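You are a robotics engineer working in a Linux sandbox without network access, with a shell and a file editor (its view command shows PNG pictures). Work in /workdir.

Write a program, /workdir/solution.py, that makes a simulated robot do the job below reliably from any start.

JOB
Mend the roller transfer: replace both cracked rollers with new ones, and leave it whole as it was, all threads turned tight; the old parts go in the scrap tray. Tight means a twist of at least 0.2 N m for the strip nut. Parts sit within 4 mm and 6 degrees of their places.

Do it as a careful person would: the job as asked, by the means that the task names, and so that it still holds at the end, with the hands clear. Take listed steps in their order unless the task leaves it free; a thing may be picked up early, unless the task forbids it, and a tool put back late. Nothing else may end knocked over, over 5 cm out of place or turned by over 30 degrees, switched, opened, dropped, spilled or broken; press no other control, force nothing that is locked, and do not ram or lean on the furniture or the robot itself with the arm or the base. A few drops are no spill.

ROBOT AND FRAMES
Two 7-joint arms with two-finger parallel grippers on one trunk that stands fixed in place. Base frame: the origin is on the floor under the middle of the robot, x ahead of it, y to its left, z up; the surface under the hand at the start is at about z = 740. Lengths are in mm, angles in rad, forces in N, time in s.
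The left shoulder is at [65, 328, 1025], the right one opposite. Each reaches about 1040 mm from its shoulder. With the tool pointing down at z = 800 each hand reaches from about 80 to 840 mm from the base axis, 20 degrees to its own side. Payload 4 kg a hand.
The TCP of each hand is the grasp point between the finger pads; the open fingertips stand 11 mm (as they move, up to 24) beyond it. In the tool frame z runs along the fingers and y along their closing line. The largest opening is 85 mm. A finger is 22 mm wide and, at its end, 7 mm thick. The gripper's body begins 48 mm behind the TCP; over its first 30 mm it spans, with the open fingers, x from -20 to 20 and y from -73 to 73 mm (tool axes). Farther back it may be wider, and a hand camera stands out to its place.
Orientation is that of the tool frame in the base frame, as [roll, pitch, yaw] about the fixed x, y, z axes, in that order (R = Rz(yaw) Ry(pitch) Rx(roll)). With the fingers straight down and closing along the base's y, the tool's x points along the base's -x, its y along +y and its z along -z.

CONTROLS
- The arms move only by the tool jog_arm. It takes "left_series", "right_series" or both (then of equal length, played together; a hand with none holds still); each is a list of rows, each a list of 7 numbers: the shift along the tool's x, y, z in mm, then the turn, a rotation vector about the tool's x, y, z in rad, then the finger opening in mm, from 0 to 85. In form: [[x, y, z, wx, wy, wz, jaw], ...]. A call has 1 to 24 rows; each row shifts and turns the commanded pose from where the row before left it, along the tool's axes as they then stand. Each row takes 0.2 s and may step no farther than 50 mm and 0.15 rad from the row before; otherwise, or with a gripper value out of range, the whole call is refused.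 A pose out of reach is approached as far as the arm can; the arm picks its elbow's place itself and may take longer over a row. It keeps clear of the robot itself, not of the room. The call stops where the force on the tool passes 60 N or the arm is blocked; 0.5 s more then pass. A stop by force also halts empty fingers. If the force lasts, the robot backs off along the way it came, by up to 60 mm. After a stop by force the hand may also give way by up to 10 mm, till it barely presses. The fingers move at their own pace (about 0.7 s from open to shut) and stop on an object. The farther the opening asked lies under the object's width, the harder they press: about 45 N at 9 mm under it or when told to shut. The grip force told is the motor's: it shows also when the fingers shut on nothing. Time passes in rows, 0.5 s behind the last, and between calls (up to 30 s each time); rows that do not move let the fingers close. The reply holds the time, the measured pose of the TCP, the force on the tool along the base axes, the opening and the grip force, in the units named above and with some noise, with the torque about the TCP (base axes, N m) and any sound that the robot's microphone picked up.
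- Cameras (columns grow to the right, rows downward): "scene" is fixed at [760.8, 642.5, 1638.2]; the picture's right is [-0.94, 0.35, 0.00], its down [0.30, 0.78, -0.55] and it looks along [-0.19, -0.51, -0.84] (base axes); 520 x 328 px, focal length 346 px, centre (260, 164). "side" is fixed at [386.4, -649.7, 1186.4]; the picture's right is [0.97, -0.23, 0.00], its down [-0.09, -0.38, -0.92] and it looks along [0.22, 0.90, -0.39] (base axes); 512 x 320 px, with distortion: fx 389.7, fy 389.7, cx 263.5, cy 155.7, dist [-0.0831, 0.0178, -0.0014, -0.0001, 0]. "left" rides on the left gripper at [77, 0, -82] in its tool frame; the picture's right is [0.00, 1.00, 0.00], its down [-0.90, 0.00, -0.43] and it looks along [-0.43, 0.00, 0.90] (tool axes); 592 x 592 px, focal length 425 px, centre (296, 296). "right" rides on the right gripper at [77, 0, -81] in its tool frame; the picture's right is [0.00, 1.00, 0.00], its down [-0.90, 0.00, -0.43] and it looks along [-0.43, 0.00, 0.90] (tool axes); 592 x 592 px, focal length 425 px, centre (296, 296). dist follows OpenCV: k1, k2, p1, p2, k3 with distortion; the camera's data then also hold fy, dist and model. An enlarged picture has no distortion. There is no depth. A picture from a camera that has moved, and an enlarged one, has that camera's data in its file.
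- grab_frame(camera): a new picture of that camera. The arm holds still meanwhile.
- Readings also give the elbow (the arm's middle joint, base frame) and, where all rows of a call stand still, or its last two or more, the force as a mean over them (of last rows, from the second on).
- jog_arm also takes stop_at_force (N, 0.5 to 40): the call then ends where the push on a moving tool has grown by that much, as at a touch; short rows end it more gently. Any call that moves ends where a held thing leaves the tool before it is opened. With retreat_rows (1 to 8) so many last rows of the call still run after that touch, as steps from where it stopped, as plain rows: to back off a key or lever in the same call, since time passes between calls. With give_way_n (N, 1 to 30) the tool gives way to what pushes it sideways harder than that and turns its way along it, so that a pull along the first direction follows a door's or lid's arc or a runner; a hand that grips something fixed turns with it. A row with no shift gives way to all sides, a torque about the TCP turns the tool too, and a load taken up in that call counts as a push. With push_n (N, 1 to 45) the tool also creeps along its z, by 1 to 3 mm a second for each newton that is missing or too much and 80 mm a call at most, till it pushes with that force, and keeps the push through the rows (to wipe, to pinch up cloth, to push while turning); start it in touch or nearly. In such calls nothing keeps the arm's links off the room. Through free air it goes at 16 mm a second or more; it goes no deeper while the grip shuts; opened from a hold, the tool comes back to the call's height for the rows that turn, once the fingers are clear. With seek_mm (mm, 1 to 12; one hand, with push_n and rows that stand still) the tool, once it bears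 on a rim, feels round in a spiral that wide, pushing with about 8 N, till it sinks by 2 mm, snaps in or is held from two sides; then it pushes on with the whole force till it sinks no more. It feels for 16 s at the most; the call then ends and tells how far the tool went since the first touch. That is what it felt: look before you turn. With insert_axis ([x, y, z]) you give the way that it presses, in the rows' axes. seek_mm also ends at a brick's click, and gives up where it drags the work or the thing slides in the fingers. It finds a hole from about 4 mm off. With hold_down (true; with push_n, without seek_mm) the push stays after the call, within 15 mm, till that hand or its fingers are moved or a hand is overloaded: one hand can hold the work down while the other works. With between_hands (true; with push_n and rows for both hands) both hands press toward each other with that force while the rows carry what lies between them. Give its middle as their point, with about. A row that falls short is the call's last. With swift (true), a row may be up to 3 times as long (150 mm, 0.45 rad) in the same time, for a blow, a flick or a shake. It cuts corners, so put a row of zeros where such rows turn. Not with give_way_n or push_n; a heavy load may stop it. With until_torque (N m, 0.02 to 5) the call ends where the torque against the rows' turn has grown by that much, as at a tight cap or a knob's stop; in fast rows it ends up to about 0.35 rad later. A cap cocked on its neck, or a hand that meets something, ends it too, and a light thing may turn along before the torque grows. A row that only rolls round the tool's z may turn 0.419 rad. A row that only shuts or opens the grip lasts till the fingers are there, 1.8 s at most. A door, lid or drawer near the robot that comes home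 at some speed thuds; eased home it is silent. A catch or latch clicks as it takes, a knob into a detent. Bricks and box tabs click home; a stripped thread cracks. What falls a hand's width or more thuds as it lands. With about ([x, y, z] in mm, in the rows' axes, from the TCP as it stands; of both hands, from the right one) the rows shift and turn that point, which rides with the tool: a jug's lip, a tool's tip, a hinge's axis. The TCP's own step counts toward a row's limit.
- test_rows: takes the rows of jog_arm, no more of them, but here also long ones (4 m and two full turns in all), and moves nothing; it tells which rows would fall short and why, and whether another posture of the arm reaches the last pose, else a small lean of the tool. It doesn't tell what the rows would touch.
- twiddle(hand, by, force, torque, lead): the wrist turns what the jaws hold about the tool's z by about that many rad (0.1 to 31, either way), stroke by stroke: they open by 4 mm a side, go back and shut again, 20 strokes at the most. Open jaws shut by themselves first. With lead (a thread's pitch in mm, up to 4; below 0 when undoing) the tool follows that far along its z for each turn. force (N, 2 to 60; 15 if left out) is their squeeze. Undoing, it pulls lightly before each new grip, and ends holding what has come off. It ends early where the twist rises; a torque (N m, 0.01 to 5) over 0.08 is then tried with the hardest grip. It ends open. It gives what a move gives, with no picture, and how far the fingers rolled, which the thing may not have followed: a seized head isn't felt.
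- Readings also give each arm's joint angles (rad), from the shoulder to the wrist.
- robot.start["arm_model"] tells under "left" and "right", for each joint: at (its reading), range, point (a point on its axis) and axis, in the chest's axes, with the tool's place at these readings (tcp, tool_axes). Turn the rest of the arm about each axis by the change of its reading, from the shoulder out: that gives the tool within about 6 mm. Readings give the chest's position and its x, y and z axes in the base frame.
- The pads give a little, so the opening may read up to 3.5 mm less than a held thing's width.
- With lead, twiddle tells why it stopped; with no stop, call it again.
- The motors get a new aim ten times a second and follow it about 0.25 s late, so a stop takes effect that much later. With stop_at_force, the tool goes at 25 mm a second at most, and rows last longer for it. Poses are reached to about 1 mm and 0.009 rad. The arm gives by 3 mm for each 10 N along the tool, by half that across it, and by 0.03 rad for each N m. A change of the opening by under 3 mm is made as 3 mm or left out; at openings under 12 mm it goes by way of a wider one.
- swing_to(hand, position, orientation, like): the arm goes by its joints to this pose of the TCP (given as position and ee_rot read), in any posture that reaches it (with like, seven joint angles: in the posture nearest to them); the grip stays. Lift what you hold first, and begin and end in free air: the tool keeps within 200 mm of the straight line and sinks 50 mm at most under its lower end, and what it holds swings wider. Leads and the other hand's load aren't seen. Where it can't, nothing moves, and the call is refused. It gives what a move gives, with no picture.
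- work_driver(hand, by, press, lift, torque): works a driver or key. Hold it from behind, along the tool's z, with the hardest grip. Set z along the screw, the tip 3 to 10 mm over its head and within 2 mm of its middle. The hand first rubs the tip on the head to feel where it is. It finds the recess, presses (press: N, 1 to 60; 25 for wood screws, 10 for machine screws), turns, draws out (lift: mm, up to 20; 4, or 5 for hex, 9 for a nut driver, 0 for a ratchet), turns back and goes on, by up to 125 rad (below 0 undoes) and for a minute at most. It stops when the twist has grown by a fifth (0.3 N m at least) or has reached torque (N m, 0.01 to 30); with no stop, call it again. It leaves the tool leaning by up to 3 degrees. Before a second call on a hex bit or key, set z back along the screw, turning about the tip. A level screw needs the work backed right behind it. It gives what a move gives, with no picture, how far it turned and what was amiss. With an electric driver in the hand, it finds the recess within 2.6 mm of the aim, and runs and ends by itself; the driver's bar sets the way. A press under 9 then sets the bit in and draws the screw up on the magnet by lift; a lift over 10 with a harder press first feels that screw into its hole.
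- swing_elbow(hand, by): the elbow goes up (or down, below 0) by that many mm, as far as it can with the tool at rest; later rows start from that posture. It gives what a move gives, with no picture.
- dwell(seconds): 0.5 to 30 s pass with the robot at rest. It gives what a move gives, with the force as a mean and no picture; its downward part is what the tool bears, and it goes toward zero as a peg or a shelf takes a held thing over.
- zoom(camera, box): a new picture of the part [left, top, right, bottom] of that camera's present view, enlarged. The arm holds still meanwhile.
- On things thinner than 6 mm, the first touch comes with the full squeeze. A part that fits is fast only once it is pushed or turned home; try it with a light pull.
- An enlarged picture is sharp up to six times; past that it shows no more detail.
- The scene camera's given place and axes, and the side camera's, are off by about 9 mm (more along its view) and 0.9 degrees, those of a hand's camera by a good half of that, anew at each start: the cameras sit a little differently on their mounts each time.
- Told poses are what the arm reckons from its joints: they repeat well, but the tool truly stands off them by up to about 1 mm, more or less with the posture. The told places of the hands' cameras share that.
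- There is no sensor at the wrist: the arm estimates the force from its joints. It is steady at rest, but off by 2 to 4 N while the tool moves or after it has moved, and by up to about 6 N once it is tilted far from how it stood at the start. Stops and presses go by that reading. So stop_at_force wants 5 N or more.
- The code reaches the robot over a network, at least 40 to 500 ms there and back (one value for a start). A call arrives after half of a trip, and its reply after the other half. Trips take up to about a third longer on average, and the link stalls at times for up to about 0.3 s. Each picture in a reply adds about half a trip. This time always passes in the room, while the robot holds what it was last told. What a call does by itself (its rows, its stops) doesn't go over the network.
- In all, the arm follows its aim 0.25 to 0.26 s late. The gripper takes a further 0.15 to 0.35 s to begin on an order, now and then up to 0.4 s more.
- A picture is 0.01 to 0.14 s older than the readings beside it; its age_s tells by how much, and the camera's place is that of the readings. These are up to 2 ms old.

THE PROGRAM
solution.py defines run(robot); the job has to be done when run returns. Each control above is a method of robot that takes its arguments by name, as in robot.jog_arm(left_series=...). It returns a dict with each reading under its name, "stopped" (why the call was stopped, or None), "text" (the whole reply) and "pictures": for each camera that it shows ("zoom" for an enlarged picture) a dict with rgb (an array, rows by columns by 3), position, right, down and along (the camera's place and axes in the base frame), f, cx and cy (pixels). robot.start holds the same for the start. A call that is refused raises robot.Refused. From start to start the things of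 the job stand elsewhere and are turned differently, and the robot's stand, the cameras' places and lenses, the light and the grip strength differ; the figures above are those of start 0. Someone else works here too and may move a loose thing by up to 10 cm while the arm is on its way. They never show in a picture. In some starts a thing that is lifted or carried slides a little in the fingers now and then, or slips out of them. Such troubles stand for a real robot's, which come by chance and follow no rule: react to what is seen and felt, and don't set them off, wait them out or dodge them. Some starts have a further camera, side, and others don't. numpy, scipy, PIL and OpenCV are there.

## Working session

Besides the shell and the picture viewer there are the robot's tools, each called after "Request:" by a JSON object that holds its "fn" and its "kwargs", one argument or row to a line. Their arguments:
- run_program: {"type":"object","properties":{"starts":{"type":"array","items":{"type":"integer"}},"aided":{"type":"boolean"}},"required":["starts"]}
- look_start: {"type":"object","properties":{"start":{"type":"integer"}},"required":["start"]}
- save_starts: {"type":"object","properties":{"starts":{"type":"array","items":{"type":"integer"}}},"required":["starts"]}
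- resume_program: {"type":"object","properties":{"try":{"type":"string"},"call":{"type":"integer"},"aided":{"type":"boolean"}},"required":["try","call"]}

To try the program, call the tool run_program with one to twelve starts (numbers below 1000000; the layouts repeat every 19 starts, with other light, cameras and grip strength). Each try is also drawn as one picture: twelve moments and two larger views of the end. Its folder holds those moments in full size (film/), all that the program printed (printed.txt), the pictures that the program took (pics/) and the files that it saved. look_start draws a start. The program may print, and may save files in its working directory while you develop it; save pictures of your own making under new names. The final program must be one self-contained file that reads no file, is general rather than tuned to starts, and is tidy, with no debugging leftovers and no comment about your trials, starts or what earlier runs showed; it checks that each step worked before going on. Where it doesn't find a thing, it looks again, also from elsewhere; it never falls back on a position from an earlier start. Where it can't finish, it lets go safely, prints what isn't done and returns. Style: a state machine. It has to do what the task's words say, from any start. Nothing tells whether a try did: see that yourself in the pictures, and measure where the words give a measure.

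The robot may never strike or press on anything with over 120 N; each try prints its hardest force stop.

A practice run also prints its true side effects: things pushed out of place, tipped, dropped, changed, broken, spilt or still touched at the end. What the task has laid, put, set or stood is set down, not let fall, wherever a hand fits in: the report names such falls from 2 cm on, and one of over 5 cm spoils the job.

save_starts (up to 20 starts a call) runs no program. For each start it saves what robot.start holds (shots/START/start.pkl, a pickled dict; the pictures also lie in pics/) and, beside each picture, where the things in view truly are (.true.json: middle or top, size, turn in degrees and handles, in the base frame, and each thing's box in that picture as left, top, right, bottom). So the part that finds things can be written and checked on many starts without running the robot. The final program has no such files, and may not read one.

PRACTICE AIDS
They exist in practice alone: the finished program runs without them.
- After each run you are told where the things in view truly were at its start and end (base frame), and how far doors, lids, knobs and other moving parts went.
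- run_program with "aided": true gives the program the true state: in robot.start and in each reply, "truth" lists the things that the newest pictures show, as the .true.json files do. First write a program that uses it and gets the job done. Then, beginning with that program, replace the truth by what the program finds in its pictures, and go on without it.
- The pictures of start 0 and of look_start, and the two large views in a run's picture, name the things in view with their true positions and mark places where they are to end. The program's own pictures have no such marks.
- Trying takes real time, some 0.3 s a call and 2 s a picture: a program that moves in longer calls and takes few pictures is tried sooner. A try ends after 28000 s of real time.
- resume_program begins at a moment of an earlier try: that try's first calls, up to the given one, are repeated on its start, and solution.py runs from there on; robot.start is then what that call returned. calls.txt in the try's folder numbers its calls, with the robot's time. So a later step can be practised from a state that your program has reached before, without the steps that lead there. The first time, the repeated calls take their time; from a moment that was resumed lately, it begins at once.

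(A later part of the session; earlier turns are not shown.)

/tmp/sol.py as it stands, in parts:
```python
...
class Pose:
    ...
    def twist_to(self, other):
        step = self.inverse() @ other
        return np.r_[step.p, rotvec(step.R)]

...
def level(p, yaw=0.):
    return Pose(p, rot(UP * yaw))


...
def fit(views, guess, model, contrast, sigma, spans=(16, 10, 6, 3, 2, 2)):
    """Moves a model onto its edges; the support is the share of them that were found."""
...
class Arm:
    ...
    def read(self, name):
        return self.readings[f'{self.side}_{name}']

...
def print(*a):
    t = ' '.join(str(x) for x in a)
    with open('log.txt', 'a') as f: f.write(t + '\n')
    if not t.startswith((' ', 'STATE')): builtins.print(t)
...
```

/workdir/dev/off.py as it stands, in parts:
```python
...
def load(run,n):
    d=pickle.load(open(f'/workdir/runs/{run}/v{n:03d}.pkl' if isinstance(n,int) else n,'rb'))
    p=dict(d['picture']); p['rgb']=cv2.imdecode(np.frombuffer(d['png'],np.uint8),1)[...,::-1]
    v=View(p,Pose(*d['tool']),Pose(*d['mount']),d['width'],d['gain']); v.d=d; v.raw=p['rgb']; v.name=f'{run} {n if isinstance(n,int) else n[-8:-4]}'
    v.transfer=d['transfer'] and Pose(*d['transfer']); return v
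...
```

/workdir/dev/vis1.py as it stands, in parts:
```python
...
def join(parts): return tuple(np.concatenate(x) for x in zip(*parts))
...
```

Request:
{"fn": "run_program", "kwargs": {
  "starts": [40,41,42,43,44,45,46,47,48,49,50,51],
  "aided": false
}}

```text
start 40: the program ran to its end; ended at 1004 s after 425 calls; force stops 0; side effects: none; picture: runs/019_start40/film.png
truly, at the start (base frame, mm): white roller middle [570.0, 160.0, 777.0], turned -90.0 degrees; white roller middle [600.0, -213.0, 765.0], turned -90.0 degrees; white roller middle [570.0, 72.0, 777.0], turned -90.0 degrees; white roller middle [570.0, 28.0, 777.0], turned -90.0 degrees; white roller middle [600.0, -266.0, 765.0], turned -90.0 degrees; white roller middle [570.0, -60.0, 777.0], turned -90.0 degrees; guide strip middle [501.0, 50.0, 792.0], turned -90.0 degrees; guide strip middle [639.0, 50.0, 792.0], turned -90.0 degrees; strip nut middle [501.0, 50.0, 805.0], turned -90.0 degrees; strip nut middle [639.0, 50.0, 805.0], turned -90.0 degrees; cracked roller middle [570.0, 116.0, 777.0], turned -90.0 degrees; cracked roller middle [570.0, -16.0, 777.0], turned -90.0 degrees; scrap tray top [511.0, 361.0, 744.0], turned -60.0 degrees; scrap tray middle [511.0, 361.0, 760.0], turned -60.0 degrees
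truly, at the end (base frame, mm): white roller middle [570.0, 160.0, 777.0], turned -90.0 degrees; white roller middle [569.0, -16.0, 777.0], turned -90.0 degrees; white roller middle [570.0, 72.0, 777.0], turned -90.0 degrees; white roller middle [570.0, 28.0, 777.0], turned -90.0 degrees; white roller middle [569.0, 116.0, 777.0], turned -90.0 degrees; white roller middle [570.0, -60.0, 777.0], turned -90.0 degrees; guide strip middle [502.0, 51.0, 792.0], turned -90.0 degrees; guide strip middle [640.0, 51.0, 792.0], turned -90.0 degrees; strip nut middle [501.0, 50.0, 805.0], turned 133.0 degrees; strip nut middle [639.0, 50.0, 805.0], turned 48.0 degrees; cracked roller middle [525.0, 339.0, 757.0], turned -60.0 degrees; cracked roller middle [498.0, 383.0, 757.0], turned -60.0 degrees; scrap tray top [511.0, 361.0, 744.0], turned -60.0 degrees; scrap tray middle [511.0, 361.0, 760.0], turned -60.0 degrees
The transfer is mended.

start 41: the program ran to its end; ended at 1120 s after 502 calls; force stops 0; side effects: none; picture: runs/019_start41/film.png
truly, at the start (base frame, mm): white roller middle [670.0, 110.0, 777.0], turned -90.0 degrees; white roller middle [700.0, -263.0, 765.0], turned -90.0 degrees; white roller middle [670.0, 22.0, 777.0], turned -90.0 degrees; white roller middle [670.0, -22.0, 777.0], turned -90.0 degrees; white roller middle [700.0, -316.0, 765.0], turned -90.0 degrees; white roller middle [670.0, -110.0, 777.0], turned -90.0 degrees; guide strip middle [601.0, 0.0, 792.0], turned -90.0 degrees; guide strip middle [739.0, 0.0, 792.0], turned -90.0 degrees; strip nut middle [601.0, 0.0, 805.0], turned -90.0 degrees; strip nut middle [739.0, 0.0, 805.0], turned -90.0 degrees; cracked roller middle [670.0, 66.0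, 777.0], turned -90.0 degrees; cracked roller middle [670.0, -66.0, 777.0], turned -90.0 degrees; scrap tray top [640.0, 338.0, 744.0], turned -101.0 degrees; scrap tray middle [640.0, 338.0, 760.0], turned -101.0 degrees
truly, at the end (base frame, mm): white roller middle [670.0, 110.0, 777.0], turned -90.0 degrees; white roller middle [668.0, -66.0, 777.0], turned -90.0 degrees; white roller middle [670.0, 22.0, 777.0], turned -90.0 degrees; white roller middle [670.0, -21.0, 777.0], turned -90.0 degrees; white roller middle [670.0, 67.0, 777.0], turned -90.0 degrees; white roller middle [670.0, -110.0, 777.0], turned -90.0 degrees; guide strip middle [601.0, 0.0, 792.0], turned -90.0 degrees; guide strip middle [740.0, 1.0, 792.0], turned -90.0 degrees; strip nut middle [601.0, 0.0, 805.0], turned 130.0 degrees; strip nut middle [739.0, 0.0, 805.0], turned -133.0 degrees; cracked roller middle [636.0, 312.0, 757.0], turned -101.0 degrees; cracked roller middle [646.0, 359.0, 757.0], turned -101.0 degrees; scrap tray top [640.0, 338.0, 744.0], turned -101.0 degrees; scrap tray middle [640.0, 338.0, 760.0], turned -101.0 degrees
The transfer is mended.

start 42: the program ran to its end; ended at 1184 s after 452 calls; force stops 0; side effects: none; picture: runs/019_start42/film.png
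truly, at the start (base frame, mm): white roller middle [570.0, 160.0, 777.0], turned -90.0 degrees; white roller middle [600.0, -214.0, 765.0], turned -90.0 degrees; white roller middle [570.0, 72.0, 777.0], turned -90.0 degrees; white roller middle [570.0, 28.0, 777.0], turned -90.0 degrees; white roller middle [600.0, -266.0, 765.0], turned -90.0 degrees; white roller middle [570.0, -60.0, 777.0], turned -90.0 degrees; guide strip middle [501.0, 50.0, 792.0], turned -90.0 degrees; guide strip middle [639.0, 50.0, 792.0], turned -90.0 degrees; strip nut middle [501.0, 50.0, 805.0], turned -90.0 degrees; strip nut middle [639.0, 50.0, 805.0], turned -90.0 degrees; cracked roller middle [570.0, 116.0, 777.0], turned -90.0 degrees; cracked roller middle [570.0, -16.0, 777.0], turned -90.0 degrees; scrap tray top [542.0, 355.0, 744.0], turned -71.0 degrees; scrap tray middle [542.0, 355.0, 760.0], turned -71.0 degrees
truly, at the end (base frame, mm): white roller middle [570.0, 160.0, 777.0], turned -90.0 degrees; white roller middle [570.0, -16.0, 777.0], turned -90.0 degrees; white roller middle [570.0, 72.0, 777.0], turned -90.0 degrees; white roller middle [570.0, 28.0, 777.0], turned -90.0 degrees; white roller middle [569.0, 116.0, 777.0], turned -90.0 degrees; white roller middle [570.0, -60.0, 777.0], turned -90.0 degrees; guide strip middle [501.0, 49.0, 792.0], turned -90.0 degrees; guide strip middle [639.0, 49.0, 792.0], turned -90.0 degrees; strip nut middle [501.0, 50.0, 805.0], turned 130.0 degrees; strip nut middle [639.0, 50.0, 805.0], turned 48.0 degrees; cracked roller middle [549.0, 335.0, 757.0], turned -71.0 degrees; cracked roller middle [534.0, 380.0, 757.0], turned -71.0 degrees; scrap tray top [542.0, 355.0, 744.0], turned -71.0 degrees; scrap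 tray middle [542.0, 355.0, 760.0], turned -71.0 degrees
The transfer is mended.

start 43: the program ran to its end; ended at 994 s after 428 calls; force stops 0; side effects: none; picture: runs/019_start43/film.png
truly, at the start (base frame, mm): white roller middle [620.0, 110.0, 777.0], turned -90.0 degrees; white roller middle [650.0, -264.0, 765.0], turned -90.0 degrees; white roller middle [620.0, 22.0, 777.0], turned -90.0 degrees; white roller middle [620.0, -22.0, 777.0], turned -90.0 degrees; white roller middle [650.0, -316.0, 765.0], turned -90.0 degrees; white roller middle [620.0, -110.0, 777.0], turned -90.0 degrees; guide strip middle [551.0, 0.0, 792.0], turned -90.0 degrees; guide strip middle [689.0, 0.0, 792.0], turned -90.0 degrees; strip nut middle [551.0, 0.0, 805.0], turned -90.0 degrees; strip nut middle [689.0, 0.0, 805.0], turned -90.0 degrees; cracked roller middle [620.0, 66.0, 777.0], turned -90.0 degrees; cracked roller middle [620.0, -66.0, 777.0], turned -90.0 degrees; scrap tray top [535.0, 281.0, 744.0], turned -55.0 degrees; scrap tray middle [535.0, 281.0, 760.0], turned -55.0 degrees
truly, at the end (base frame, mm): white roller middle [620.0, 110.0, 777.0], turned -90.0 degrees; white roller middle [619.0, -66.0, 777.0], turned -90.0 degrees; white roller middle [620.0, 22.0, 777.0], turned -90.0 degrees; white roller middle [620.0, -22.0, 777.0], turned -90.0 degrees; white roller middle [619.0, 66.0, 777.0], turned -90.0 degrees; white roller middle [620.0, -110.0, 777.0], turned -90.0 degrees; guide strip middle [551.0, 1.0, 792.0], turned -90.0 degrees; guide strip middle [690.0, 1.0, 792.0], turned -90.0 degrees; strip nut middle [551.0, 0.0, 805.0], turned -27.0 degrees; strip nut middle [689.0, 0.0, 805.0], turned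 -9.0 degrees; cracked roller middle [549.0, 262.0, 757.0], turned -55.0 degrees; cracked roller middle [522.0, 299.0, 757.0], turned -55.0 degrees; scrap tray top [535.0, 281.0, 744.0], turned -54.0 degrees; scrap tray middle [535.0, 281.0, 760.0], turned -54.0 degrees
The transfer is mended.

start 44: the program ran to its end; ended at 971 s after 420 calls; force stops 0; side effects: none; picture: runs/019_start44/film.png
truly, at the start (base frame, mm): white roller middle [570.0, 60.0, 777.0], turned -90.0 degrees; white roller middle [600.0, -313.0, 765.0], turned -90.0 degrees; white roller middle [570.0, -28.0, 777.0], turned -90.0 degrees; white roller middle [570.0, -72.0, 777.0], turned -90.0 degrees; white roller middle [600.0, -366.0, 765.0], turned -90.0 degrees; white roller middle [570.0, -160.0, 777.0], turned -90.0 degrees; guide strip middle [501.0, -50.0, 792.0], turned -90.0 degrees; guide strip middle [639.0, -50.0, 792.0], turned -90.0 degrees; strip nut middle [501.0, -50.0, 805.0], turned -90.0 degrees; strip nut middle [639.0, -50.0, 805.0], turned -90.0 degrees; cracked roller middle [570.0, 16.0, 777.0], turned -90.0 degrees; cracked roller middle [570.0, -116.0, 777.0], turned -90.0 degrees; scrap tray top [498.0, 286.0, 744.0], turned -122.0 degrees; scrap tray middle [498.0, 286.0, 760.0], turned -122.0 degrees
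truly, at the end (base frame, mm): white roller middle [570.0, 61.0, 777.0], turned -90.0 degrees; white roller middle [569.0, -116.0, 777.0], turned -90.0 degrees; white roller middle [570.0, -27.0, 777.0], turned -90.0 degrees; white roller middle [570.0, -72.0, 777.0], turned -90.0 degrees; white roller middle [569.0, 16.0, 777.0], turned -90.0 degrees; white roller middle [570.0, -160.0, 777.0], turned -90.0 degrees; guide strip middle [502.0, -49.0, 792.0], turned -90.0 degrees; guide strip middle [639.0, -49.0, 792.0], turned -90.0 degrees; strip nut middle [501.0, -50.0, 805.0], turned -28.0 degrees; strip nut middle [639.0, -50.0, 805.0], turned -125.0 degrees; cracked roller middle [485.0, 264.0, 757.0], turned -122.0 degrees; cracked roller middle [513.0, 307.0, 757.0], turned -122.0 degrees; scrap tray top [498.0, 286.0, 744.0], turned -122.0 degrees; scrap tray middle [498.0, 286.0, 760.0], turned -122.0 degrees
insert: the white roller (x +0, y -66) has slipped out of the fingers
The transfer is mended.

start 45: the program ran to its end; ended at 1130 s after 518 calls; force stops 0; side effects: none; picture: runs/019_start45/film.png
truly, at the start (base frame, mm): white roller middle [620.0, 210.0, 777.0], turned -90.0 degrees; white roller middle [650.0, -164.0, 765.0], turned -90.0 degrees; white roller middle [620.0, 122.0, 777.0], turned -90.0 degrees; white roller middle [620.0, 78.0, 777.0], turned -90.0 degrees; white roller middle [650.0, -216.0, 765.0], turned -90.0 degrees; white roller middle [620.0, -10.0, 777.0], turned -90.0 degrees; guide strip middle [551.0, 100.0, 792.0], turned -90.0 degrees; guide strip middle [689.0, 100.0, 792.0], turned -90.0 degrees; strip nut middle [551.0, 100.0, 805.0], turned -90.0 degrees; strip nut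 middle [689.0, 100.0, 805.0], turned -90.0 degrees; cracked roller middle [620.0, 166.0, 777.0], turned -90.0 degrees; cracked roller middle [620.0, 34.0, 777.0], turned -90.0 degrees; scrap tray top [689.0, 402.0, 744.0], turned -85.0 degrees; scrap tray middle [689.0, 402.0, 760.0], turned -85.0 degrees
truly, at the end (base frame, mm): white roller middle [620.0, 210.0, 777.0], turned -90.0 degrees; white roller middle [621.0, 34.0, 777.0], turned -90.0 degrees; white roller middle [620.0, 122.0, 777.0], turned -90.0 degrees; white roller middle [620.0, 78.0, 777.0], turned -90.0 degrees; white roller middle [621.0, 166.0, 777.0], turned -90.0 degrees; white roller middle [620.0, -10.0, 777.0], turned -90.0 degrees; guide strip middle [551.0, 100.0, 792.0], turned -90.0 degrees; guide strip middle [689.0, 100.0, 792.0], turned -90.0 degrees; strip nut middle [551.0, 100.0, 805.0], turned 141.0 degrees; strip nut middle [689.0, 100.0, 805.0], turned -124.0 degrees; cracked roller middle [692.0, 377.0, 757.0], turned -86.0 degrees; cracked roller middle [688.0, 426.0, 757.0], turned -85.0 degrees; scrap tray top [689.0, 402.0, 744.0], turned -85.0 degrees; scrap tray middle [689.0, 402.0, 760.0], turned -85.0 degrees
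park: the strip (x +69, y +0) has slipped out of the fingers
insert: the nut (x +69, y +0) has slipped out of the fingers
park: the nut (x +69, y +0) has slipped out of the fingers
The transfer is mended.

start 46: the program ran to its end; ended at 1016 s after 442 calls; force stops 0; side effects: none; picture: runs/019_start46/film.png
truly, at the start (base frame, mm): white roller middle [570.0, 160.0, 777.0], turned -90.0 degrees; white roller middle [600.0, -214.0, 765.0], turned -90.0 degrees; white roller middle [570.0, 72.0, 777.0], turned -90.0 degrees; white roller middle [570.0, 28.0, 777.0], turned -90.0 degrees; white roller middle [600.0, -266.0, 765.0], turned -90.0 degrees; white roller middle [570.0, -60.0, 777.0], turned -90.0 degrees; guide strip middle [501.0, 50.0, 792.0], turned -90.0 degrees; guide strip middle [639.0, 50.0, 792.0], turned -90.0 degrees; strip nut middle [501.0, 50.0, 805.0], turned -90.0 degrees; strip nut middle [639.0, 50.0, 805.0], turned -90.0 degrees; cracked roller middle [570.0, 116.0, 777.0], turned -90.0 degrees; cracked roller middle [570.0, -16.0, 777.0], turned -90.0 degrees; scrap tray top [478.0, 300.0, 744.0], turned -79.0 degrees; scrap tray middle [478.0, 300.0, 760.0], turned -79.0 degrees
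truly, at the end (base frame, mm): white roller middle [570.0, 160.0, 777.0], turned -90.0 degrees; white roller middle [569.0, -16.0, 777.0], turned -90.0 degrees; white roller middle [570.0, 72.0, 777.0], turned -90.0 degrees; white roller middle [570.0, 28.0, 777.0], turned -90.0 degrees; white roller middle [568.0, 116.0, 777.0], turned -90.0 degrees; white roller middle [570.0, -60.0, 777.0], turned -90.0 degrees; guide strip middle [501.0, 49.0, 792.0], turned -90.0 degrees; guide strip middle [639.0, 50.0, 792.0], turned -90.0 degrees; strip nut middle [501.0, 50.0, 805.0], turned 134.0 degrees; strip nut middle [639.0, 50.0, 805.0], turned 51.0 degrees; cracked roller middle [481.0, 276.0, 757.0], turned -79.0 degrees; cracked roller middle [472.0, 323.0, 757.0], turned -78.0 degrees; scrap tray top [478.0, 300.0, 744.0], turned -79.0 degrees; scrap tray middle [478.0, 300.0, 760.0], turned -79.0 degrees
The transfer is mended.

start 47: the program ran to its end; ended at 1074 s after 452 calls; force stops 0; side effects: none; picture: runs/019_start47/film.png
truly, at the start (base frame, mm): white roller middle [570.0, 260.0, 777.0], turned -90.0 degrees; white roller middle [600.0, -114.0, 765.0], turned -90.0 degrees; white roller middle [570.0, 172.0, 777.0], turned -90.0 degrees; white roller middle [570.0, 128.0, 777.0], turned -90.0 degrees; white roller middle [600.0, -166.0, 765.0], turned -90.0 degrees; white roller middle [570.0, 40.0, 777.0], turned -90.0 degrees; guide strip middle [501.0, 150.0, 792.0], turned -90.0 degrees; guide strip middle [639.0, 150.0, 792.0], turned -90.0 degrees; strip nut middle [501.0, 150.0, 805.0], turned -90.0 degrees; strip nut middle [639.0, 150.0, 805.0], turned -90.0 degrees; cracked roller middle [570.0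, 216.0, 777.0], turned -90.0 degrees; cracked roller middle [570.0, 84.0, 777.0], turned -90.0 degrees; scrap tray top [570.0, 470.0, 744.0], turned -71.0 degrees; scrap tray middle [570.0, 470.0, 760.0], turned -71.0 degrees
truly, at the end (base frame, mm): white roller middle [570.0, 260.0, 777.0], turned -90.0 degrees; white roller middle [569.0, 84.0, 777.0], turned -90.0 degrees; white roller middle [570.0, 172.0, 777.0], turned -90.0 degrees; white roller middle [570.0, 128.0, 777.0], turned -90.0 degrees; white roller middle [571.0, 216.0, 777.0], turned -90.0 degrees; white roller middle [570.0, 40.0, 777.0], turned -90.0 degrees; guide strip middle [502.0, 150.0, 792.0], turned -90.0 degrees; guide strip middle [639.0, 150.0, 792.0], turned -90.0 degrees; strip nut middle [501.0, 150.0, 805.0], turned -125.0 degrees; strip nut middle [639.0, 150.0, 805.0], turned -122.0 degrees; cracked roller middle [579.0, 446.0, 757.0], turned -71.0 degrees; cracked roller middle [562.0, 493.0, 757.0], turned -71.0 degrees; scrap tray top [570.0, 470.0, 744.0], turned -71.0 degrees; scrap tray middle [570.0, 470.0, 760.0], turned -71.0 degrees
scrap: the scrap tray is not to be seen
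The transfer is mended.

start 48: the program ran to its end; ended at 1072 s after 413 calls; force stops 0; side effects: none; picture: runs/019_start48/film.png
truly, at the start (base frame, mm): white roller middle [570.0, 110.0, 777.0], turned -90.0 degrees; white roller middle [600.0, -264.0, 765.0], turned -90.0 degrees; white roller middle [570.0, 22.0, 777.0], turned -90.0 degrees; white roller middle [570.0, -22.0, 777.0], turned -90.0 degrees; white roller middle [600.0, -316.0, 765.0], turned -90.0 degrees; white roller middle [570.0, -110.0, 777.0], turned -90.0 degrees; guide strip middle [501.0, 0.0, 792.0], turned -90.0 degrees; guide strip middle [639.0, 0.0, 792.0], turned -90.0 degrees; strip nut middle [501.0, 0.0, 805.0], turned -90.0 degrees; strip nut middle [639.0, 0.0, 805.0], turned -90.0 degrees; cracked roller middle [570.0, 66.0, 777.0], turned -90.0 degrees; cracked roller middle [570.0, -66.0, 777.0], turned -90.0 degrees; scrap tray top [621.0, 309.0, 744.0], turned -61.0 degrees; scrap tray middle [621.0, 309.0, 760.0], turned -61.0 degrees
truly, at the end (base frame, mm): white roller middle [570.0, 110.0, 777.0], turned -90.0 degrees; white roller middle [569.0, -66.0, 777.0], turned -90.0 degrees; white roller middle [570.0, 22.0, 777.0], turned -90.0 degrees; white roller middle [570.0, -22.0, 777.0], turned -90.0 degrees; white roller middle [568.0, 66.0, 777.0], turned -90.0 degrees; white roller middle [570.0, -110.0, 777.0], turned -90.0 degrees; guide strip middle [501.0, -1.0, 792.0], turned -90.0 degrees; guide strip middle [640.0, 0.0, 792.0], turned -90.0 degrees; strip nut middle [501.0, 0.0, 805.0], turned 38.0 degrees; strip nut middle [639.0, 0.0, 805.0], turned 46.0 degrees; cracked roller middle [634.0, 288.0, 757.0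], turned -61.0 degrees; cracked roller middle [609.0, 332.0, 757.0], turned -61.0 degrees; scrap tray top [622.0, 309.0, 744.0], turned -61.0 degrees; scrap tray middle [622.0, 309.0, 760.0], turned -61.0 degrees
The transfer is mended.

start 49: the program ran to its end; ended at 1119 s after 436 calls; force stops 0; side effects: none; picture: runs/019_start49/film.png
truly, at the start (base frame, mm): white roller middle [670.0, 210.0, 777.0], turned -90.0 degrees; white roller middle [700.0, -164.0, 765.0], turned -90.0 degrees; white roller middle [670.0, 122.0, 777.0], turned -90.0 degrees; white roller middle [670.0, 78.0, 777.0], turned -90.0 degrees; white roller middle [700.0, -216.0, 765.0], turned -90.0 degrees; white roller middle [670.0, -10.0, 777.0], turned -90.0 degrees; guide strip middle [601.0, 100.0, 792.0], turned -90.0 degrees; guide strip middle [739.0, 100.0, 792.0], turned -90.0 degrees; strip nut middle [601.0, 100.0, 805.0], turned -90.0 degrees; strip nut middle [739.0, 100.0, 805.0], turned -90.0 degrees; cracked roller middle [670.0, 166.0, 777.0], turned -90.0 degrees; cracked roller middle [670.0, 34.0, 777.0], turned -90.0 degrees; scrap tray top [652.0, 409.0, 744.0], turned -94.0 degrees; scrap tray middle [652.0, 409.0, 760.0], turned -94.0 degrees
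truly, at the end (base frame, mm): white roller middle [670.0, 210.0, 777.0], turned -90.0 degrees; white roller middle [671.0, 34.0, 777.0], turned -90.0 degrees; white roller middle [670.0, 122.0, 777.0], turned -90.0 degrees; white roller middle [670.0, 78.0, 777.0], turned -90.0 degrees; white roller middle [671.0, 166.0, 777.0], turned -90.0 degrees; white roller middle [670.0, -10.0, 777.0], turned -90.0 degrees; guide strip middle [601.0, 99.0, 792.0], turned -90.0 degrees; guide strip middle [739.0, 100.0, 792.0], turned -90.0 degrees; strip nut middle [601.0, 100.0, 805.0], turned 139.0 degrees; strip nut middle [739.0, 100.0, 805.0], turned -13.0 degrees; cracked roller middle [651.0, 384.0, 757.0], turned -94.0 degrees; cracked roller middle [655.0, 431.0, 757.0], turned -94.0 degrees; scrap tray top [652.0, 409.0, 744.0], turned -94.0 degrees; scrap tray middle [652.0, 409.0, 760.0], turned -94.0 degrees
The transfer is mended.

start 50: the program ran to its end; ended at 1076 s after 436 calls; force stops 0; side effects: none; picture: runs/019_start50/film.png
truly, at the start (base frame, mm): white roller middle [620.0, 60.0, 777.0], turned -90.0 degrees; white roller middle [650.0, -313.0, 765.0], turned -90.0 degrees; white roller middle [620.0, -28.0, 777.0], turned -90.0 degrees; white roller middle [620.0, -72.0, 777.0], turned -90.0 degrees; white roller middle [650.0, -366.0, 765.0], turned -90.0 degrees; white roller middle [620.0, -160.0, 777.0], turned -90.0 degrees; guide strip middle [551.0, -50.0, 792.0], turned -90.0 degrees; guide strip middle [689.0, -50.0, 792.0], turned -90.0 degrees; strip nut middle [551.0, -50.0, 805.0], turned -90.0 degrees; strip nut middle [689.0, -50.0, 805.0], turned -90.0 degrees; cracked roller middle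 [620.0, 16.0, 777.0], turned -90.0 degrees; cracked roller middle [620.0, -116.0, 777.0], turned -90.0 degrees; scrap tray top [557.0, 268.0, 744.0], turned -121.0 degrees; scrap tray middle [557.0, 268.0, 760.0], turned -121.0 degrees
truly, at the end (base frame, mm): white roller middle [620.0, 60.0, 777.0], turned -90.0 degrees; white roller middle [619.0, -116.0, 777.0], turned -90.0 degrees; white roller middle [620.0, -28.0, 777.0], turned -90.0 degrees; white roller middle [620.0, -72.0, 777.0], turned -90.0 degrees; white roller middle [620.0, 16.0, 777.0], turned -90.0 degrees; white roller middle [620.0, -160.0, 777.0], turned -90.0 degrees; guide strip middle [551.0, -49.0, 792.0], turned -90.0 degrees; guide strip middle [689.0, -50.0, 792.0], turned -90.0 degrees; strip nut middle [551.0, -50.0, 805.0], turned -31.0 degrees; strip nut middle [689.0, -50.0, 805.0], turned -126.0 degrees; cracked roller middle [546.0, 249.0, 757.0], turned -122.0 degrees; cracked roller middle [569.0, 286.0, 757.0], turned -121.0 degrees; scrap tray top [557.0, 268.0, 744.0], turned -121.0 degrees; scrap tray middle [557.0, 268.0, 760.0], turned -121.0 degrees
The transfer is mended.

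start 51: the program ran to its end; ended at 992 s after 426 calls; force stops 0; side effects: none; picture: runs/019_start51/film.png
truly, at the start (base frame, mm): white roller middle [570.0, 160.0, 777.0], turned -90.0 degrees; white roller middle [600.0, -214.0, 765.0], turned -90.0 degrees; white roller middle [570.0, 72.0, 777.0], turned -90.0 degrees; white roller middle [570.0, 28.0, 777.0], turned -90.0 degrees; white roller middle [600.0, -266.0, 765.0], turned -90.0 degrees; white roller middle [570.0, -60.0, 777.0], turned -90.0 degrees; guide strip middle [501.0, 50.0, 792.0], turned -90.0 degrees; guide strip middle [639.0, 50.0, 792.0], turned -90.0 degrees; strip nut middle [501.0, 50.0, 805.0], turned -90.0 degrees; strip nut middle [639.0, 50.0, 805.0], turned -90.0 degrees; cracked roller middle [570.0, 116.0, 777.0], turned -90.0 degrees; cracked roller middle [570.0, -16.0, 777.0], turned -90.0 degrees; scrap tray top [641.0, 362.0, 744.0], turned -71.0 degrees; scrap tray middle [641.0, 362.0, 760.0], turned -71.0 degrees
truly, at the end (base frame, mm): white roller middle [570.0, 160.0, 777.0], turned -90.0 degrees; white roller middle [569.0, -16.0, 777.0], turned -90.0 degrees; white roller middle [570.0, 72.0, 777.0], turned -90.0 degrees; white roller middle [570.0, 28.0, 777.0], turned -90.0 degrees; white roller middle [570.0, 116.0, 777.0], turned -90.0 degrees; white roller middle [570.0, -60.0, 777.0], turned -90.0 degrees; guide strip middle [502.0, 50.0, 792.0], turned -90.0 degrees; guide strip middle [639.0, 49.0, 792.0], turned -90.0 degrees; strip nut middle [501.0, 50.0, 805.0], turned 131.0 degrees; strip nut middle [639.0, 50.0, 805.0], turned 48.0 degrees; cracked roller middle [650.0, 338.0, 757.0], turned -71.0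 degrees; cracked roller middle [635.0, 385.0, 757.0], turned -71.0 degrees; scrap tray top [641.0, 362.0, 744.0], turned -71.0 degrees; scrap tray middle [641.0, 362.0, 760.0], turned -71.0 degrees
fetch: the nut (x +69, y +0) has slipped out of the fingers
The transfer is mended.
```

```bash
cd /workdir/runs/019_start47 && grep -v '^      ' log.txt | grep -n -B28 -A25 'not to be seen' | cut -c1-170
```

```text
84-    v042 #165 l overview f425 at [576.68 448.44 846.23]
85-    LOWERED cracked roller (x +0, y +66) 0.5
86-STATE look_for_part cracked roller (x +0, y +66) #169 t444 wall 798
87-    v043 #171 l overview f425 at [ 520.14  478.08 1017.04]
88-    TRAY 1 [570.4  469.71 739.39   0.     0.    19.27] 
89-STATE take_out cracked roller (x +0, y -66) #171 t446 wall 806
90-    v044 #173 l overview f425 at [ 520.94  477.18 1017.04]
91-    TRAY 1 [569.94 469.55 739.77   0.     0.    19.33] 
92-    GRIP left at [ 0.07 -0.46 18.22] yaw 0 z [ 0.  0. -1.] 37.0 short 0.0
93-STATE scrap cracked roller (x +0, y -66) #177 t462 wall 828
94-    v045 #179 l overview f425 at [560.97 492.65 845.65]
95-    v046 #181 l overview f425 at [ 519.6   477.98 1017.31]
96-    v047 #183 l overview f425 at [ 540.74  397.5  1017.04]
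97-    v048 #185 l overview f425 at [ 542.74  510.92 1017.19]
98-    v049 #187 l overview f425 at [ 540.19  638.56 1016.97]
99-    v050 #189 l overview f425 at [ 520.12  482.27 1017.45]
100-    v051 #191 l overview f425 at [ 350.33  397.83 1016.7 ]
101-    v052 #193 l overview f425 at [ 462.06  462.37 1016.18]
102-    v053 #195 l overview f425 at [ 522.18  478.22 1016.57]
103-    v054 #197 l overview f425 at [ 349.94  638.6  1017.09]
104-    v055 #199 l overview f425 at [ 440.5   472.46 1016.76]
105-    v056 #201 l overview f425 at [ 517.35  476.8  1017.53]
106-    v057 #203 l overview f425 at [ 539.7   157.92 1016.86]
107-    v058 #205 l overview f425 at [ 349.93  158.33 1016.44]
108-    v059 #207 l overview f425 at [ 540.33  -81.09 1017.04]
109-    v060 #209 l overview f425 at [ 350.7   -81.89 1016.86]
110-    v061 #211 l overview f425 at [ 484.59 -226.41 1017.06]
111-    v062 #213 l overview f425 at [ 341.5  -291.87 1017.06]
112:scrap: the scrap tray is not to be seen
113-STATE back_off cracked roller (x +0, y -66) #213 t530 wall 1003
114-STATE park cracked roller (x +0, y -66) #213 t530 wall 1003
115-    PLACE [-174. -184.   13.] yaw -0 tool z [ 0.  0. -1.]
116-    LOWERED cracked roller (x +0, y -66) 0.3
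117-STATE fetch cracked roller (x +0, y -66) #217 t541 wall 1019
118-    v063 #219 l overview f425 at [ 520.63  478.49 1016.5 ]
119-    TRAY 1 [570.42 470.15 739.95   0.     0.    19.37] 
120-    v064 #221 l close cracked roller f425 at [391.26 -33.62 894.28]
121-    v065 #223 l close cracked roller f425 at [ 392.15 -110.21  872.57]
122-    SEEN cracked roller (x +0, y -66) [397.05 -35.76 753.01] tilt 0 
123-    GRIP left at [ 0.  0. 18.] yaw -0 z [ 0.  0. -1.] 37.0 short 0.0
124-STATE scrap cracked roller (x +0, y -66) #227 t564 wall 1055
125-    v066 #229 l close cracked roller f425 at [562.53 493.43 845.02]
126-    LOWERED cracked roller (x +0, y -66) 0.1
127-STATE look_for_part cracked roller (x +0, y -66) #233 t578 wall 1085
128-    v067 #235 l overview f425 at [ 520.62  478.28 1017.1 ]
129-    TRAY 2 [571.14 469.5  739.39   0.     0.    19.33] 
130-STATE fetch white roller (x +0, y +66) #235 t580 wall 1091
131-    v068 #238 r close white roller f425 at [ 595.16 -166.13  893.92]
132-    v069 #240 r close white roller f425 at [ 596.18 -239.97  886.75]
133-    SEEN white roller (x +0, y +66) [ 600.85 -165.84  764.92] tilt 0 
134-    GRIP right at [-0.    0.   17.81] yaw 0 z [ 0.25  0.   -0.97] 37.0 short 0.0
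135-STATE insert white roller (x +0, y +66) #244 t599 wall 1122
136-    v070 #246 r hold white roller f425 at [565.42 216.67 820.64]
137-    HOLD white roller (x +0, y +66) True [-0.54 -0.2  17.16] pitch 0.93 yaw -0.12 
```

```bash
cd /workdir && cat dev/off.py; for s in 40 41 42 43 44 45 46 47 48 49 50 51; do echo "== $s"; grep -h -E '^    (CAL|TIGHT)' runs/019_start$s/log.txt | cut -c1-150; done
```

```text
# offline helpers
import pickle, glob, sys, time, os
for f in ('a_base','b_view','c_fit','d_parts','e_arm','f_job'): exec(open(f'/workdir/src/{f}.py').read())
np.set_printoptions(precision=2, suppress=True, linewidth=200)
def load(run,n):
    d=pickle.load(open(f'/workdir/runs/{run}/v{n:03d}.pkl' if isinstance(n,int) else n,'rb'))
    p=dict(d['picture']); p['rgb']=cv2.imdecode(np.frombuffer(d['png'],np.uint8),1)[...,::-1]
    v=View(p,Pose(*d['tool']),Pose(*d['mount']),d['width'],d['gain']); v.d=d; v.raw=p['rgb']; v.name=f'{run} {n if isinstance(n,int) else n[-8:-4]}'
    v.transfer=d['transfer'] and Pose(*d['transfer']); return v
def views(pattern,tag):
    for f in sorted(glob.glob(f'/workdir/runs/{pattern}/v*.pkl')):
        if pickle.load(open(f,'rb'))['tag'].startswith(tag): yield load(f.split('/')[-2],f)
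def true(v,name,near):
    c=[t for t in v.d['truth'] or [] if t['name']==name and 'centre' in t]
    return min(c,key=lambda t:np.linalg.norm(np.array(t['centre'])-near)) if c else None
def draw(v,items=(),size=480):
    scale=size/v.rgb.shape[0]
    im=(255*(v.rgb.clip(0,255)/255)**.75).astype(np.uint8)[...,::-1]; im=cv2.resize(im,(size,size),interpolation=cv2.INTER_CUBIC)
    for pose,model in items:
        e=placed(pose,model(pose.local(v.camera.p)))[:,0]
        for u,s in zip(v.project(e),v.sees(e)):
            if abs(u).max()<5000: cv2.circle(im,tuple(int(round(c)) for c in (u*scale-.5)*16),16,(0,0,255) if s else (255,0,0),-1,cv2.LINE_AA,4)
    return label(im,v.name+' '+v.d['tag'])
def sheet(ims,cols,name='/workdir/v/t.png'):
    ims=list(ims)
    while len(ims)%cols: ims.append(np.zeros_like(ims[0]))
    cv2.imwrite(name,np.vstack([np.hstack(ims[i:i+cols]) for i in range(0,len(ims),cols)]))
def label(im,t,y=16):
    im=im.copy(); cv2.putText(im,t,(4,y),0,0.5,(0,255,255),1); return im
def tw(p): return np.r_[p.p,np.degrees(rotvec(p.R))]
if __name__=='__main__' and len(sys.argv)>3 and sys.argv[0].endswith('off.py'):
    sheet([draw(load(a.split(':')[0],int(n)),size=int(sys.argv[2])) for a in sys.argv[3:] for n in a.split(':')[1].split(',')],int(sys.argv[1]))
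== 40
    CAL left [570.33  49.93 739.86   0.     0.     0.02] [-0.06  0.6  -7.96 -0.06 -0.14  0.5 ] [0.96 0.96 1.02]
    CAL right [570.08  49.76 740.     0.     0.     0.02] [-2.76 -0.25  6.73 -0.24 -0.59 -0.11] [1.1  1.11 1.18]
    TIGHT True 0.38 24.8
    TIGHT True 0.59 24.8
== 41
    CAL right [669.72  -0.81 740.52   0.     0.    -0.12] [ -0.97  -2.13 -13.63   0.27   0.29   0.38] [1.02 1.03 1.13]
    CAL left [670.11   0.41 739.42   0.     0.    -0.02] [  1.47   4.33 -12.32  -0.2   -0.27   0.4 ] [1.   1.03 1.11]
    TIGHT True 0.59 24.7
    TIGHT True 0.62 24.7
== 42
    CAL left [570.29  49.4  738.65   0.     0.    -0.07] [ 0.76 -0.92 -9.04  0.21  0.05  0.14] [0.99 0.97 1.04]
    CAL right [569.07  50.2  739.6    0.     0.    -0.05] [ 1.47  1.26 -5.39 -0.   -0.39  0.92] [0.92 0.93 0.98]
    TIGHT False 0.76 24.4
    TIGHT True 0.53 24.8
    TIGHT True 0.79 24.8
== 43
    CAL right [620.24  -0.14 739.47   0.     0.     0.02] [-4.77 -1.1   1.96  0.4   0.09 -0.41] [0.93 0.99 1.12]
    CAL left [620.19   0.11 740.04   0.     0.    -0.03] [ 5.34 -0.92 -3.81 -0.29  0.36 -0.02] [0.94 0.97 1.06]
    TIGHT True 0.55 24.9
    TIGHT True 0.57 24.9
== 44
    CAL right [569.56 -50.13 739.66   0.     0.     0.02] [ -0.18  -0.61 -11.52   0.03   0.35   0.18] [0.97 0.98 1.06]
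    CAL left [570.58 -49.82 739.54   0.     0.     0.07] [ 1.69 -3.49 -7.92 -0.1  -0.03 -0.17] [0.95 0.98 1.07]
    TIGHT True 0.62 24.8
    TIGHT True 0.75 24.8
== 45
    CAL left [620.02 100.49 740.32   0.     0.     0.04] [ 0.28  0.6   0.47 -0.25 -0.25 -0.33] [0.96 0.92 1.  ]
    CAL right [620.46  98.98 740.11   0.     0.    -0.01] [ 7.7   5.83  6.75  0.32 -0.38 -0.27] [0.97 0.99 1.12]
    TIGHT True 0.44 24.8
    TIGHT False 0.36 24.3
    TIGHT True 0.4 24.8
== 46
    CAL left [569.55  50.16 740.97   0.     0.     0.08] [ 6.46  0.92  5.53 -0.14  0.21 -0.44] [0.92 0.88 0.94]
    CAL right [570.12  50.02 740.13   0.     0.    -0.  ] [ 8.   -4.39 -4.07  0.14 -0.02 -0.73] [0.83 0.83 0.91]
    TIGHT True 0.54 24.8
    TIGHT True 0.57 24.8
== 47
    CAL left [570.04 149.92 739.95   0.     0.     0.04] [ 6.26  1.99 -1.53  0.08  0.36 -0.51] [0.79 0.81 0.87]
    CAL right [570.16 150.39 739.72   0.     0.    -0.01] [-3.79  0.19 -0.1   0.1  -0.41 -0.04] [0.83 0.85 0.9 ]
    TIGHT True 0.62 25.0
    TIGHT True 0.52 25.0
== 48
    CAL left [570.22  -0.06 739.5    0.     0.    -0.03] [1.74 4.89 4.27 0.11 0.03 0.54] [0.9  0.94 1.03]
    CAL right [570.07   0.22 739.86   0.     0.     0.04] [ 8.9   0.24 -7.42 -0.01  0.56  0.06] [0.92 0.96 1.06]
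    TIGHT True 0.47 24.8
    TIGHT True 0.66 24.8
== 49
    CAL left [669.24 101.42 740.04   0.     0.     0.16] [ 5.77  2.96  2.01 -0.21 -0.02 -0.16] [0.88 0.9  0.96]
    CAL right [669.74 100.21 739.62   0.     0.    -0.07] [-2.1   2.62  4.39  0.29  0.58 -0.22] [1.   1.01 1.07]
    TIGHT True 0.75 24.8
    TIGHT True 0.68 24.8
== 50
    CAL right [619.61 -50.65 740.79   0.     0.    -0.05] [ 6.47 -0.53 -6.68 -0.24 -0.3   0.74] [0.93 0.95 1.01]
    CAL left [620.33 -49.94 739.61   0.     0.    -0.01] [ 1.9  -1.52  1.61  0.26  0.84  0.15] [0.81 0.8  0.85]
    TIGHT True 0.23 24.9
    TIGHT False 0.21 23.9
    TIGHT True 0.26 24.9
== 51
    CAL left [570.2   49.93 739.97   0.     0.    -0.09] [ 4.37 -1.34 -0.37  0.09  0.22  0.08] [0.95 0.93 0.98]
    CAL right [569.81  50.33 739.55   0.     0.    -0.07] [-0.71 -3.51 -8.72 -0.21  0.39  0.25] [1.05 1.   1.02]
    TIGHT True 0.54 24.8
    TIGHT True 0.51 24.8
```

```bash
cd /workdir && python3 dev/off.py 3 400 019_start47:42,45,46,48,50,63
```

```text
(no output)
```

View /workdir/v/t.png

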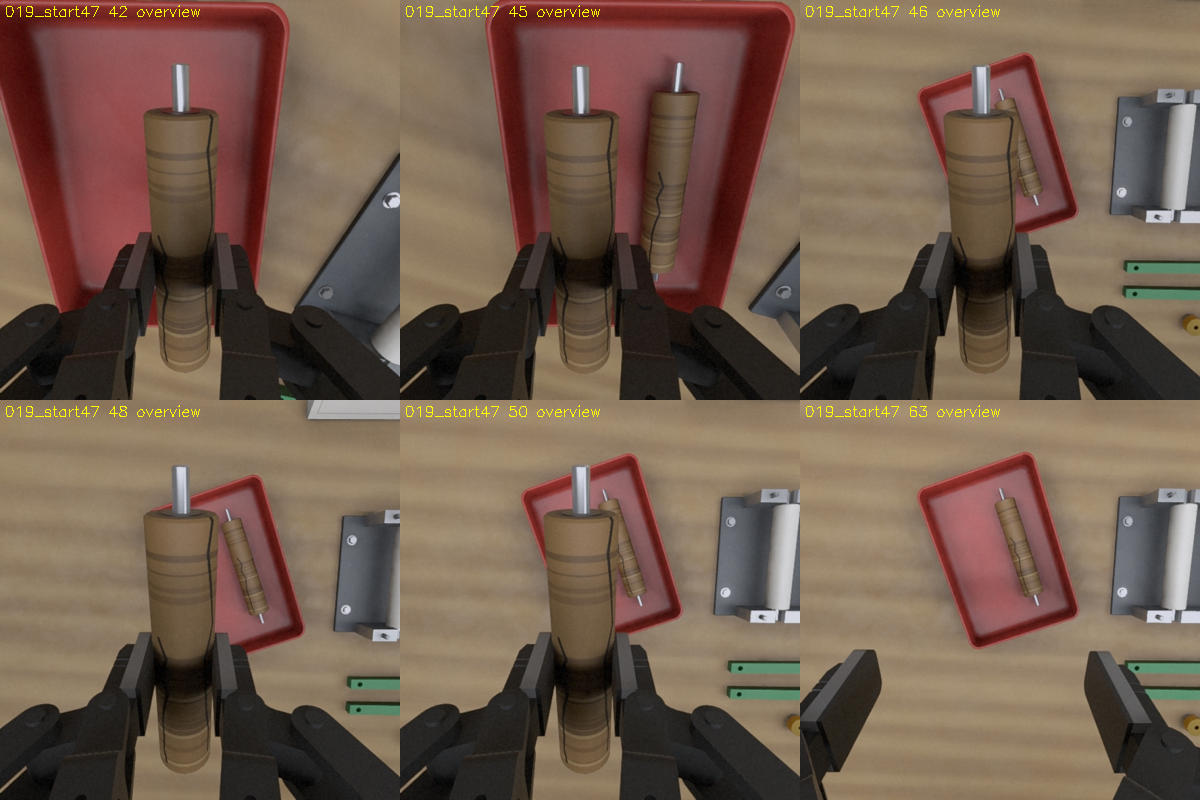

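```bash
cd /workdir && cat > /tmp/t1.py <<'EOF'
exec(open('/workdir/dev/off.py').read())
import re
for run in sorted(glob.glob('/workdir/runs/01[679]_start*')):
    name=run.split('/')[-1]
    lines=open(run+'/log.txt').read().split('\n')
    tray=None; state=None; first=False
    out=[]
    for l in lines:
        m=re.match(r'    TRAY \d+ \[(.*?)\]',l)
        if m:
            a=np.array(m.group(1).split(),float); tray=level(a[:3],np.radians(a[5]))
        if l.startswith('STATE'): state=l.split()[1]; first=True
        m=re.match(r'    v(\d+) ',l)
        if m and state=='scrap' and first:
            first=False
            v=load(name,int(m.group(1)))
            f=fit([v],tray,tray_model,'red',[15,15,1,1e-4,1e-4,0.1])
            out.append('v%s sup %.2f d %s'%(m.group(1),f.support,(tray.twist_to(f.pose)*[1,1,1,57,57,57])[[0,1,5]].round(1)))
    print(name,' | '.join(out))
EOF
python3 /tmp/t1.py
```

```text
016_start19 v039 sup 0.85 d [-0.3 -0.2  0. ] | v042 sup 0.84 d [-0.5 -0.2 -0.1]
016_start20 v036 sup 0.90 d [-0.2 -0.4 -0. ] | v039 sup 0.92 d [ 0.3  0.  -0. ]
016_start21 v037 sup 0.89 d [-0.1 -0.2 -0. ] | v040 sup 0.90 d [-0.1 -0.2 -0.1]
016_start22 v066 sup 0.90 d [-0.4  0.   0. ] | v093 sup 0.89 d [-0.6  0.1 -0. ]
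016_start23 v036 sup 0.86 d [ 0.3  0.  -0. ] | v039 sup 0.83 d [ 0.2 -0.1  0. ]
016_start24 v037 sup 0.90 d [-0.5  0.1 -0. ] | v040 sup 0.90 d [-0.2 -0.2 -0. ]
016_start25 v038 sup 0.90 d [0.3 0.4 0. ] | v041 sup 0.91 d [-0.1  0.2  0.1]
016_start26 v038 sup 0.82 d [-0.   0.3  0.1] | v041 sup 0.82 d [-3.   0.5  0. ]
016_start27 v038 sup 0.90 d [0.2 0.1 0. ] | v041 sup 0.88 d [-0.3  0.1 -0. ]
016_start28 v038 sup 0.90 d [0.6 0.6 0.1] | v041 sup 0.91 d [0.3 0.4 0. ]
016_start29 v037 sup 0.90 d [-0.  -0.2  0. ] | v040 sup 0.87 d [-0.2  0.5 -0. ]
016_start30 v037 sup 0.90 d [ 0.2 -0.7 -0. ] | v040 sup 0.91 d [ 0.1 -0.1 -0. ]
017_start21 v041 sup 0.89 d [-0.3 -0.2  0. ] | v044 sup 0.88 d [ 0.2  0.  -0. ]
017_start22 v039 sup 0.90 d [-0.1  0.   0. ] | v042 sup 0.89 d [-0.4  0.1 -0. ]
017_start26 v040 sup 0.84 d [-0.1  0.3  0. ] | v043 sup 0.83 d [-0.1  0.2  0. ]
017_start31 v040 sup 0.88 d [0.6 0.7 0. ] | v043 sup 0.89 d [0.6 0.3 0. ]
017_start32 v040 sup 0.83 d [1.9 1.4 0.1] | v043 sup 0.84 d [-1.5  1.3  0.3]
017_start33 v039 sup 0.91 d [-0.1 -0.2  0. ] | v042 sup 0.90 d [0.2 0.  0. ]
017_start34 v040 sup 0.89 d [-0.2 -0.2 -0. ] | v043 sup 0.90 d [ 0.3 -0.1  0. ]
017_start35 v043 sup 0.87 d [-0.4  0.1  0.1] | v046 sup 0.90 d [-0.6  0.6  0. ]
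017_start36 v040 sup 0.91 d [1.  0.7 0. ] | v043 sup 0.91 d [-0.4  0.4  0. ]
017_start37 v041 sup 0.90 d [-0.2  0.1  0. ] | v046 sup 0.91 d [-0.3  0.3 -0. ]
017_start38 v041 sup 0.85 d [-0.4 -0.4  0. ] | v044 sup 0.86 d [-0.3 -0.1  0. ]
017_start39 v039 sup 0.90 d [-0.2 -0.4 -0. ] | v042 sup 0.89 d [-0.1 -0.6 -0.1]
019_start40 v042 sup 0.92 d [ 0.2 -0.2  0. ] | v045 sup 0.92 d [ 0.2 -0.2 -0. ]
019_start41 v041 sup 0.91 d [-0.  -0.3  0. ] | v044 sup 0.89 d [-0.   0.4  0. ]
019_start42 v041 sup 0.91 d [-0.2 -0.1  0. ] | v044 sup 0.90 d [-0.   0.3  0. ]
019_start43 v041 sup 0.91 d [0.1 0.5 0. ] | v044 sup 0.90 d [-0.   0.4  0. ]
019_start44 v042 sup 0.92 d [-0.8  0.2 -0.1] | v045 sup 0.90 d [-1.1 -1.   0.1]
019_start45 v046 sup 0.87 d [-0.1  0.4  0.1] | v049 sup 0.86 d [ 0.4  0.6 -0. ]
019_start46 v042 sup 0.82 d [ 0.6 -0.9 -0. ] | v045 sup 0.86 d [-0.1 -0.8 -0.1]
019_start47 v042 sup 0.85 d [0.1 0.  0.1] | v045 sup 0.61 d [-7.6 -0.2 -0.1] | v066 sup 0.86 d [ 0.5  0.3 -0.1]
019_start48 v041 sup 0.85 d [-0.4  0.2  0.1] | v044 sup 0.85 d [-0.1  0.2  0. ]
019_start49 v041 sup 0.84 d [-0.4 -0.1 -0. ] | v044 sup 0.85 d [-0.1 -0.2 -0. ]
019_start50 v042 sup 0.89 d [-0.2 -0.1 -0. ] | v045 sup 0.90 d [-0.1 -0.1 -0. ]
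019_start51 v042 sup 0.90 d [-0.  -0.1  0. ] | v045 sup 0.90 d [0.1 0.  0. ]
```

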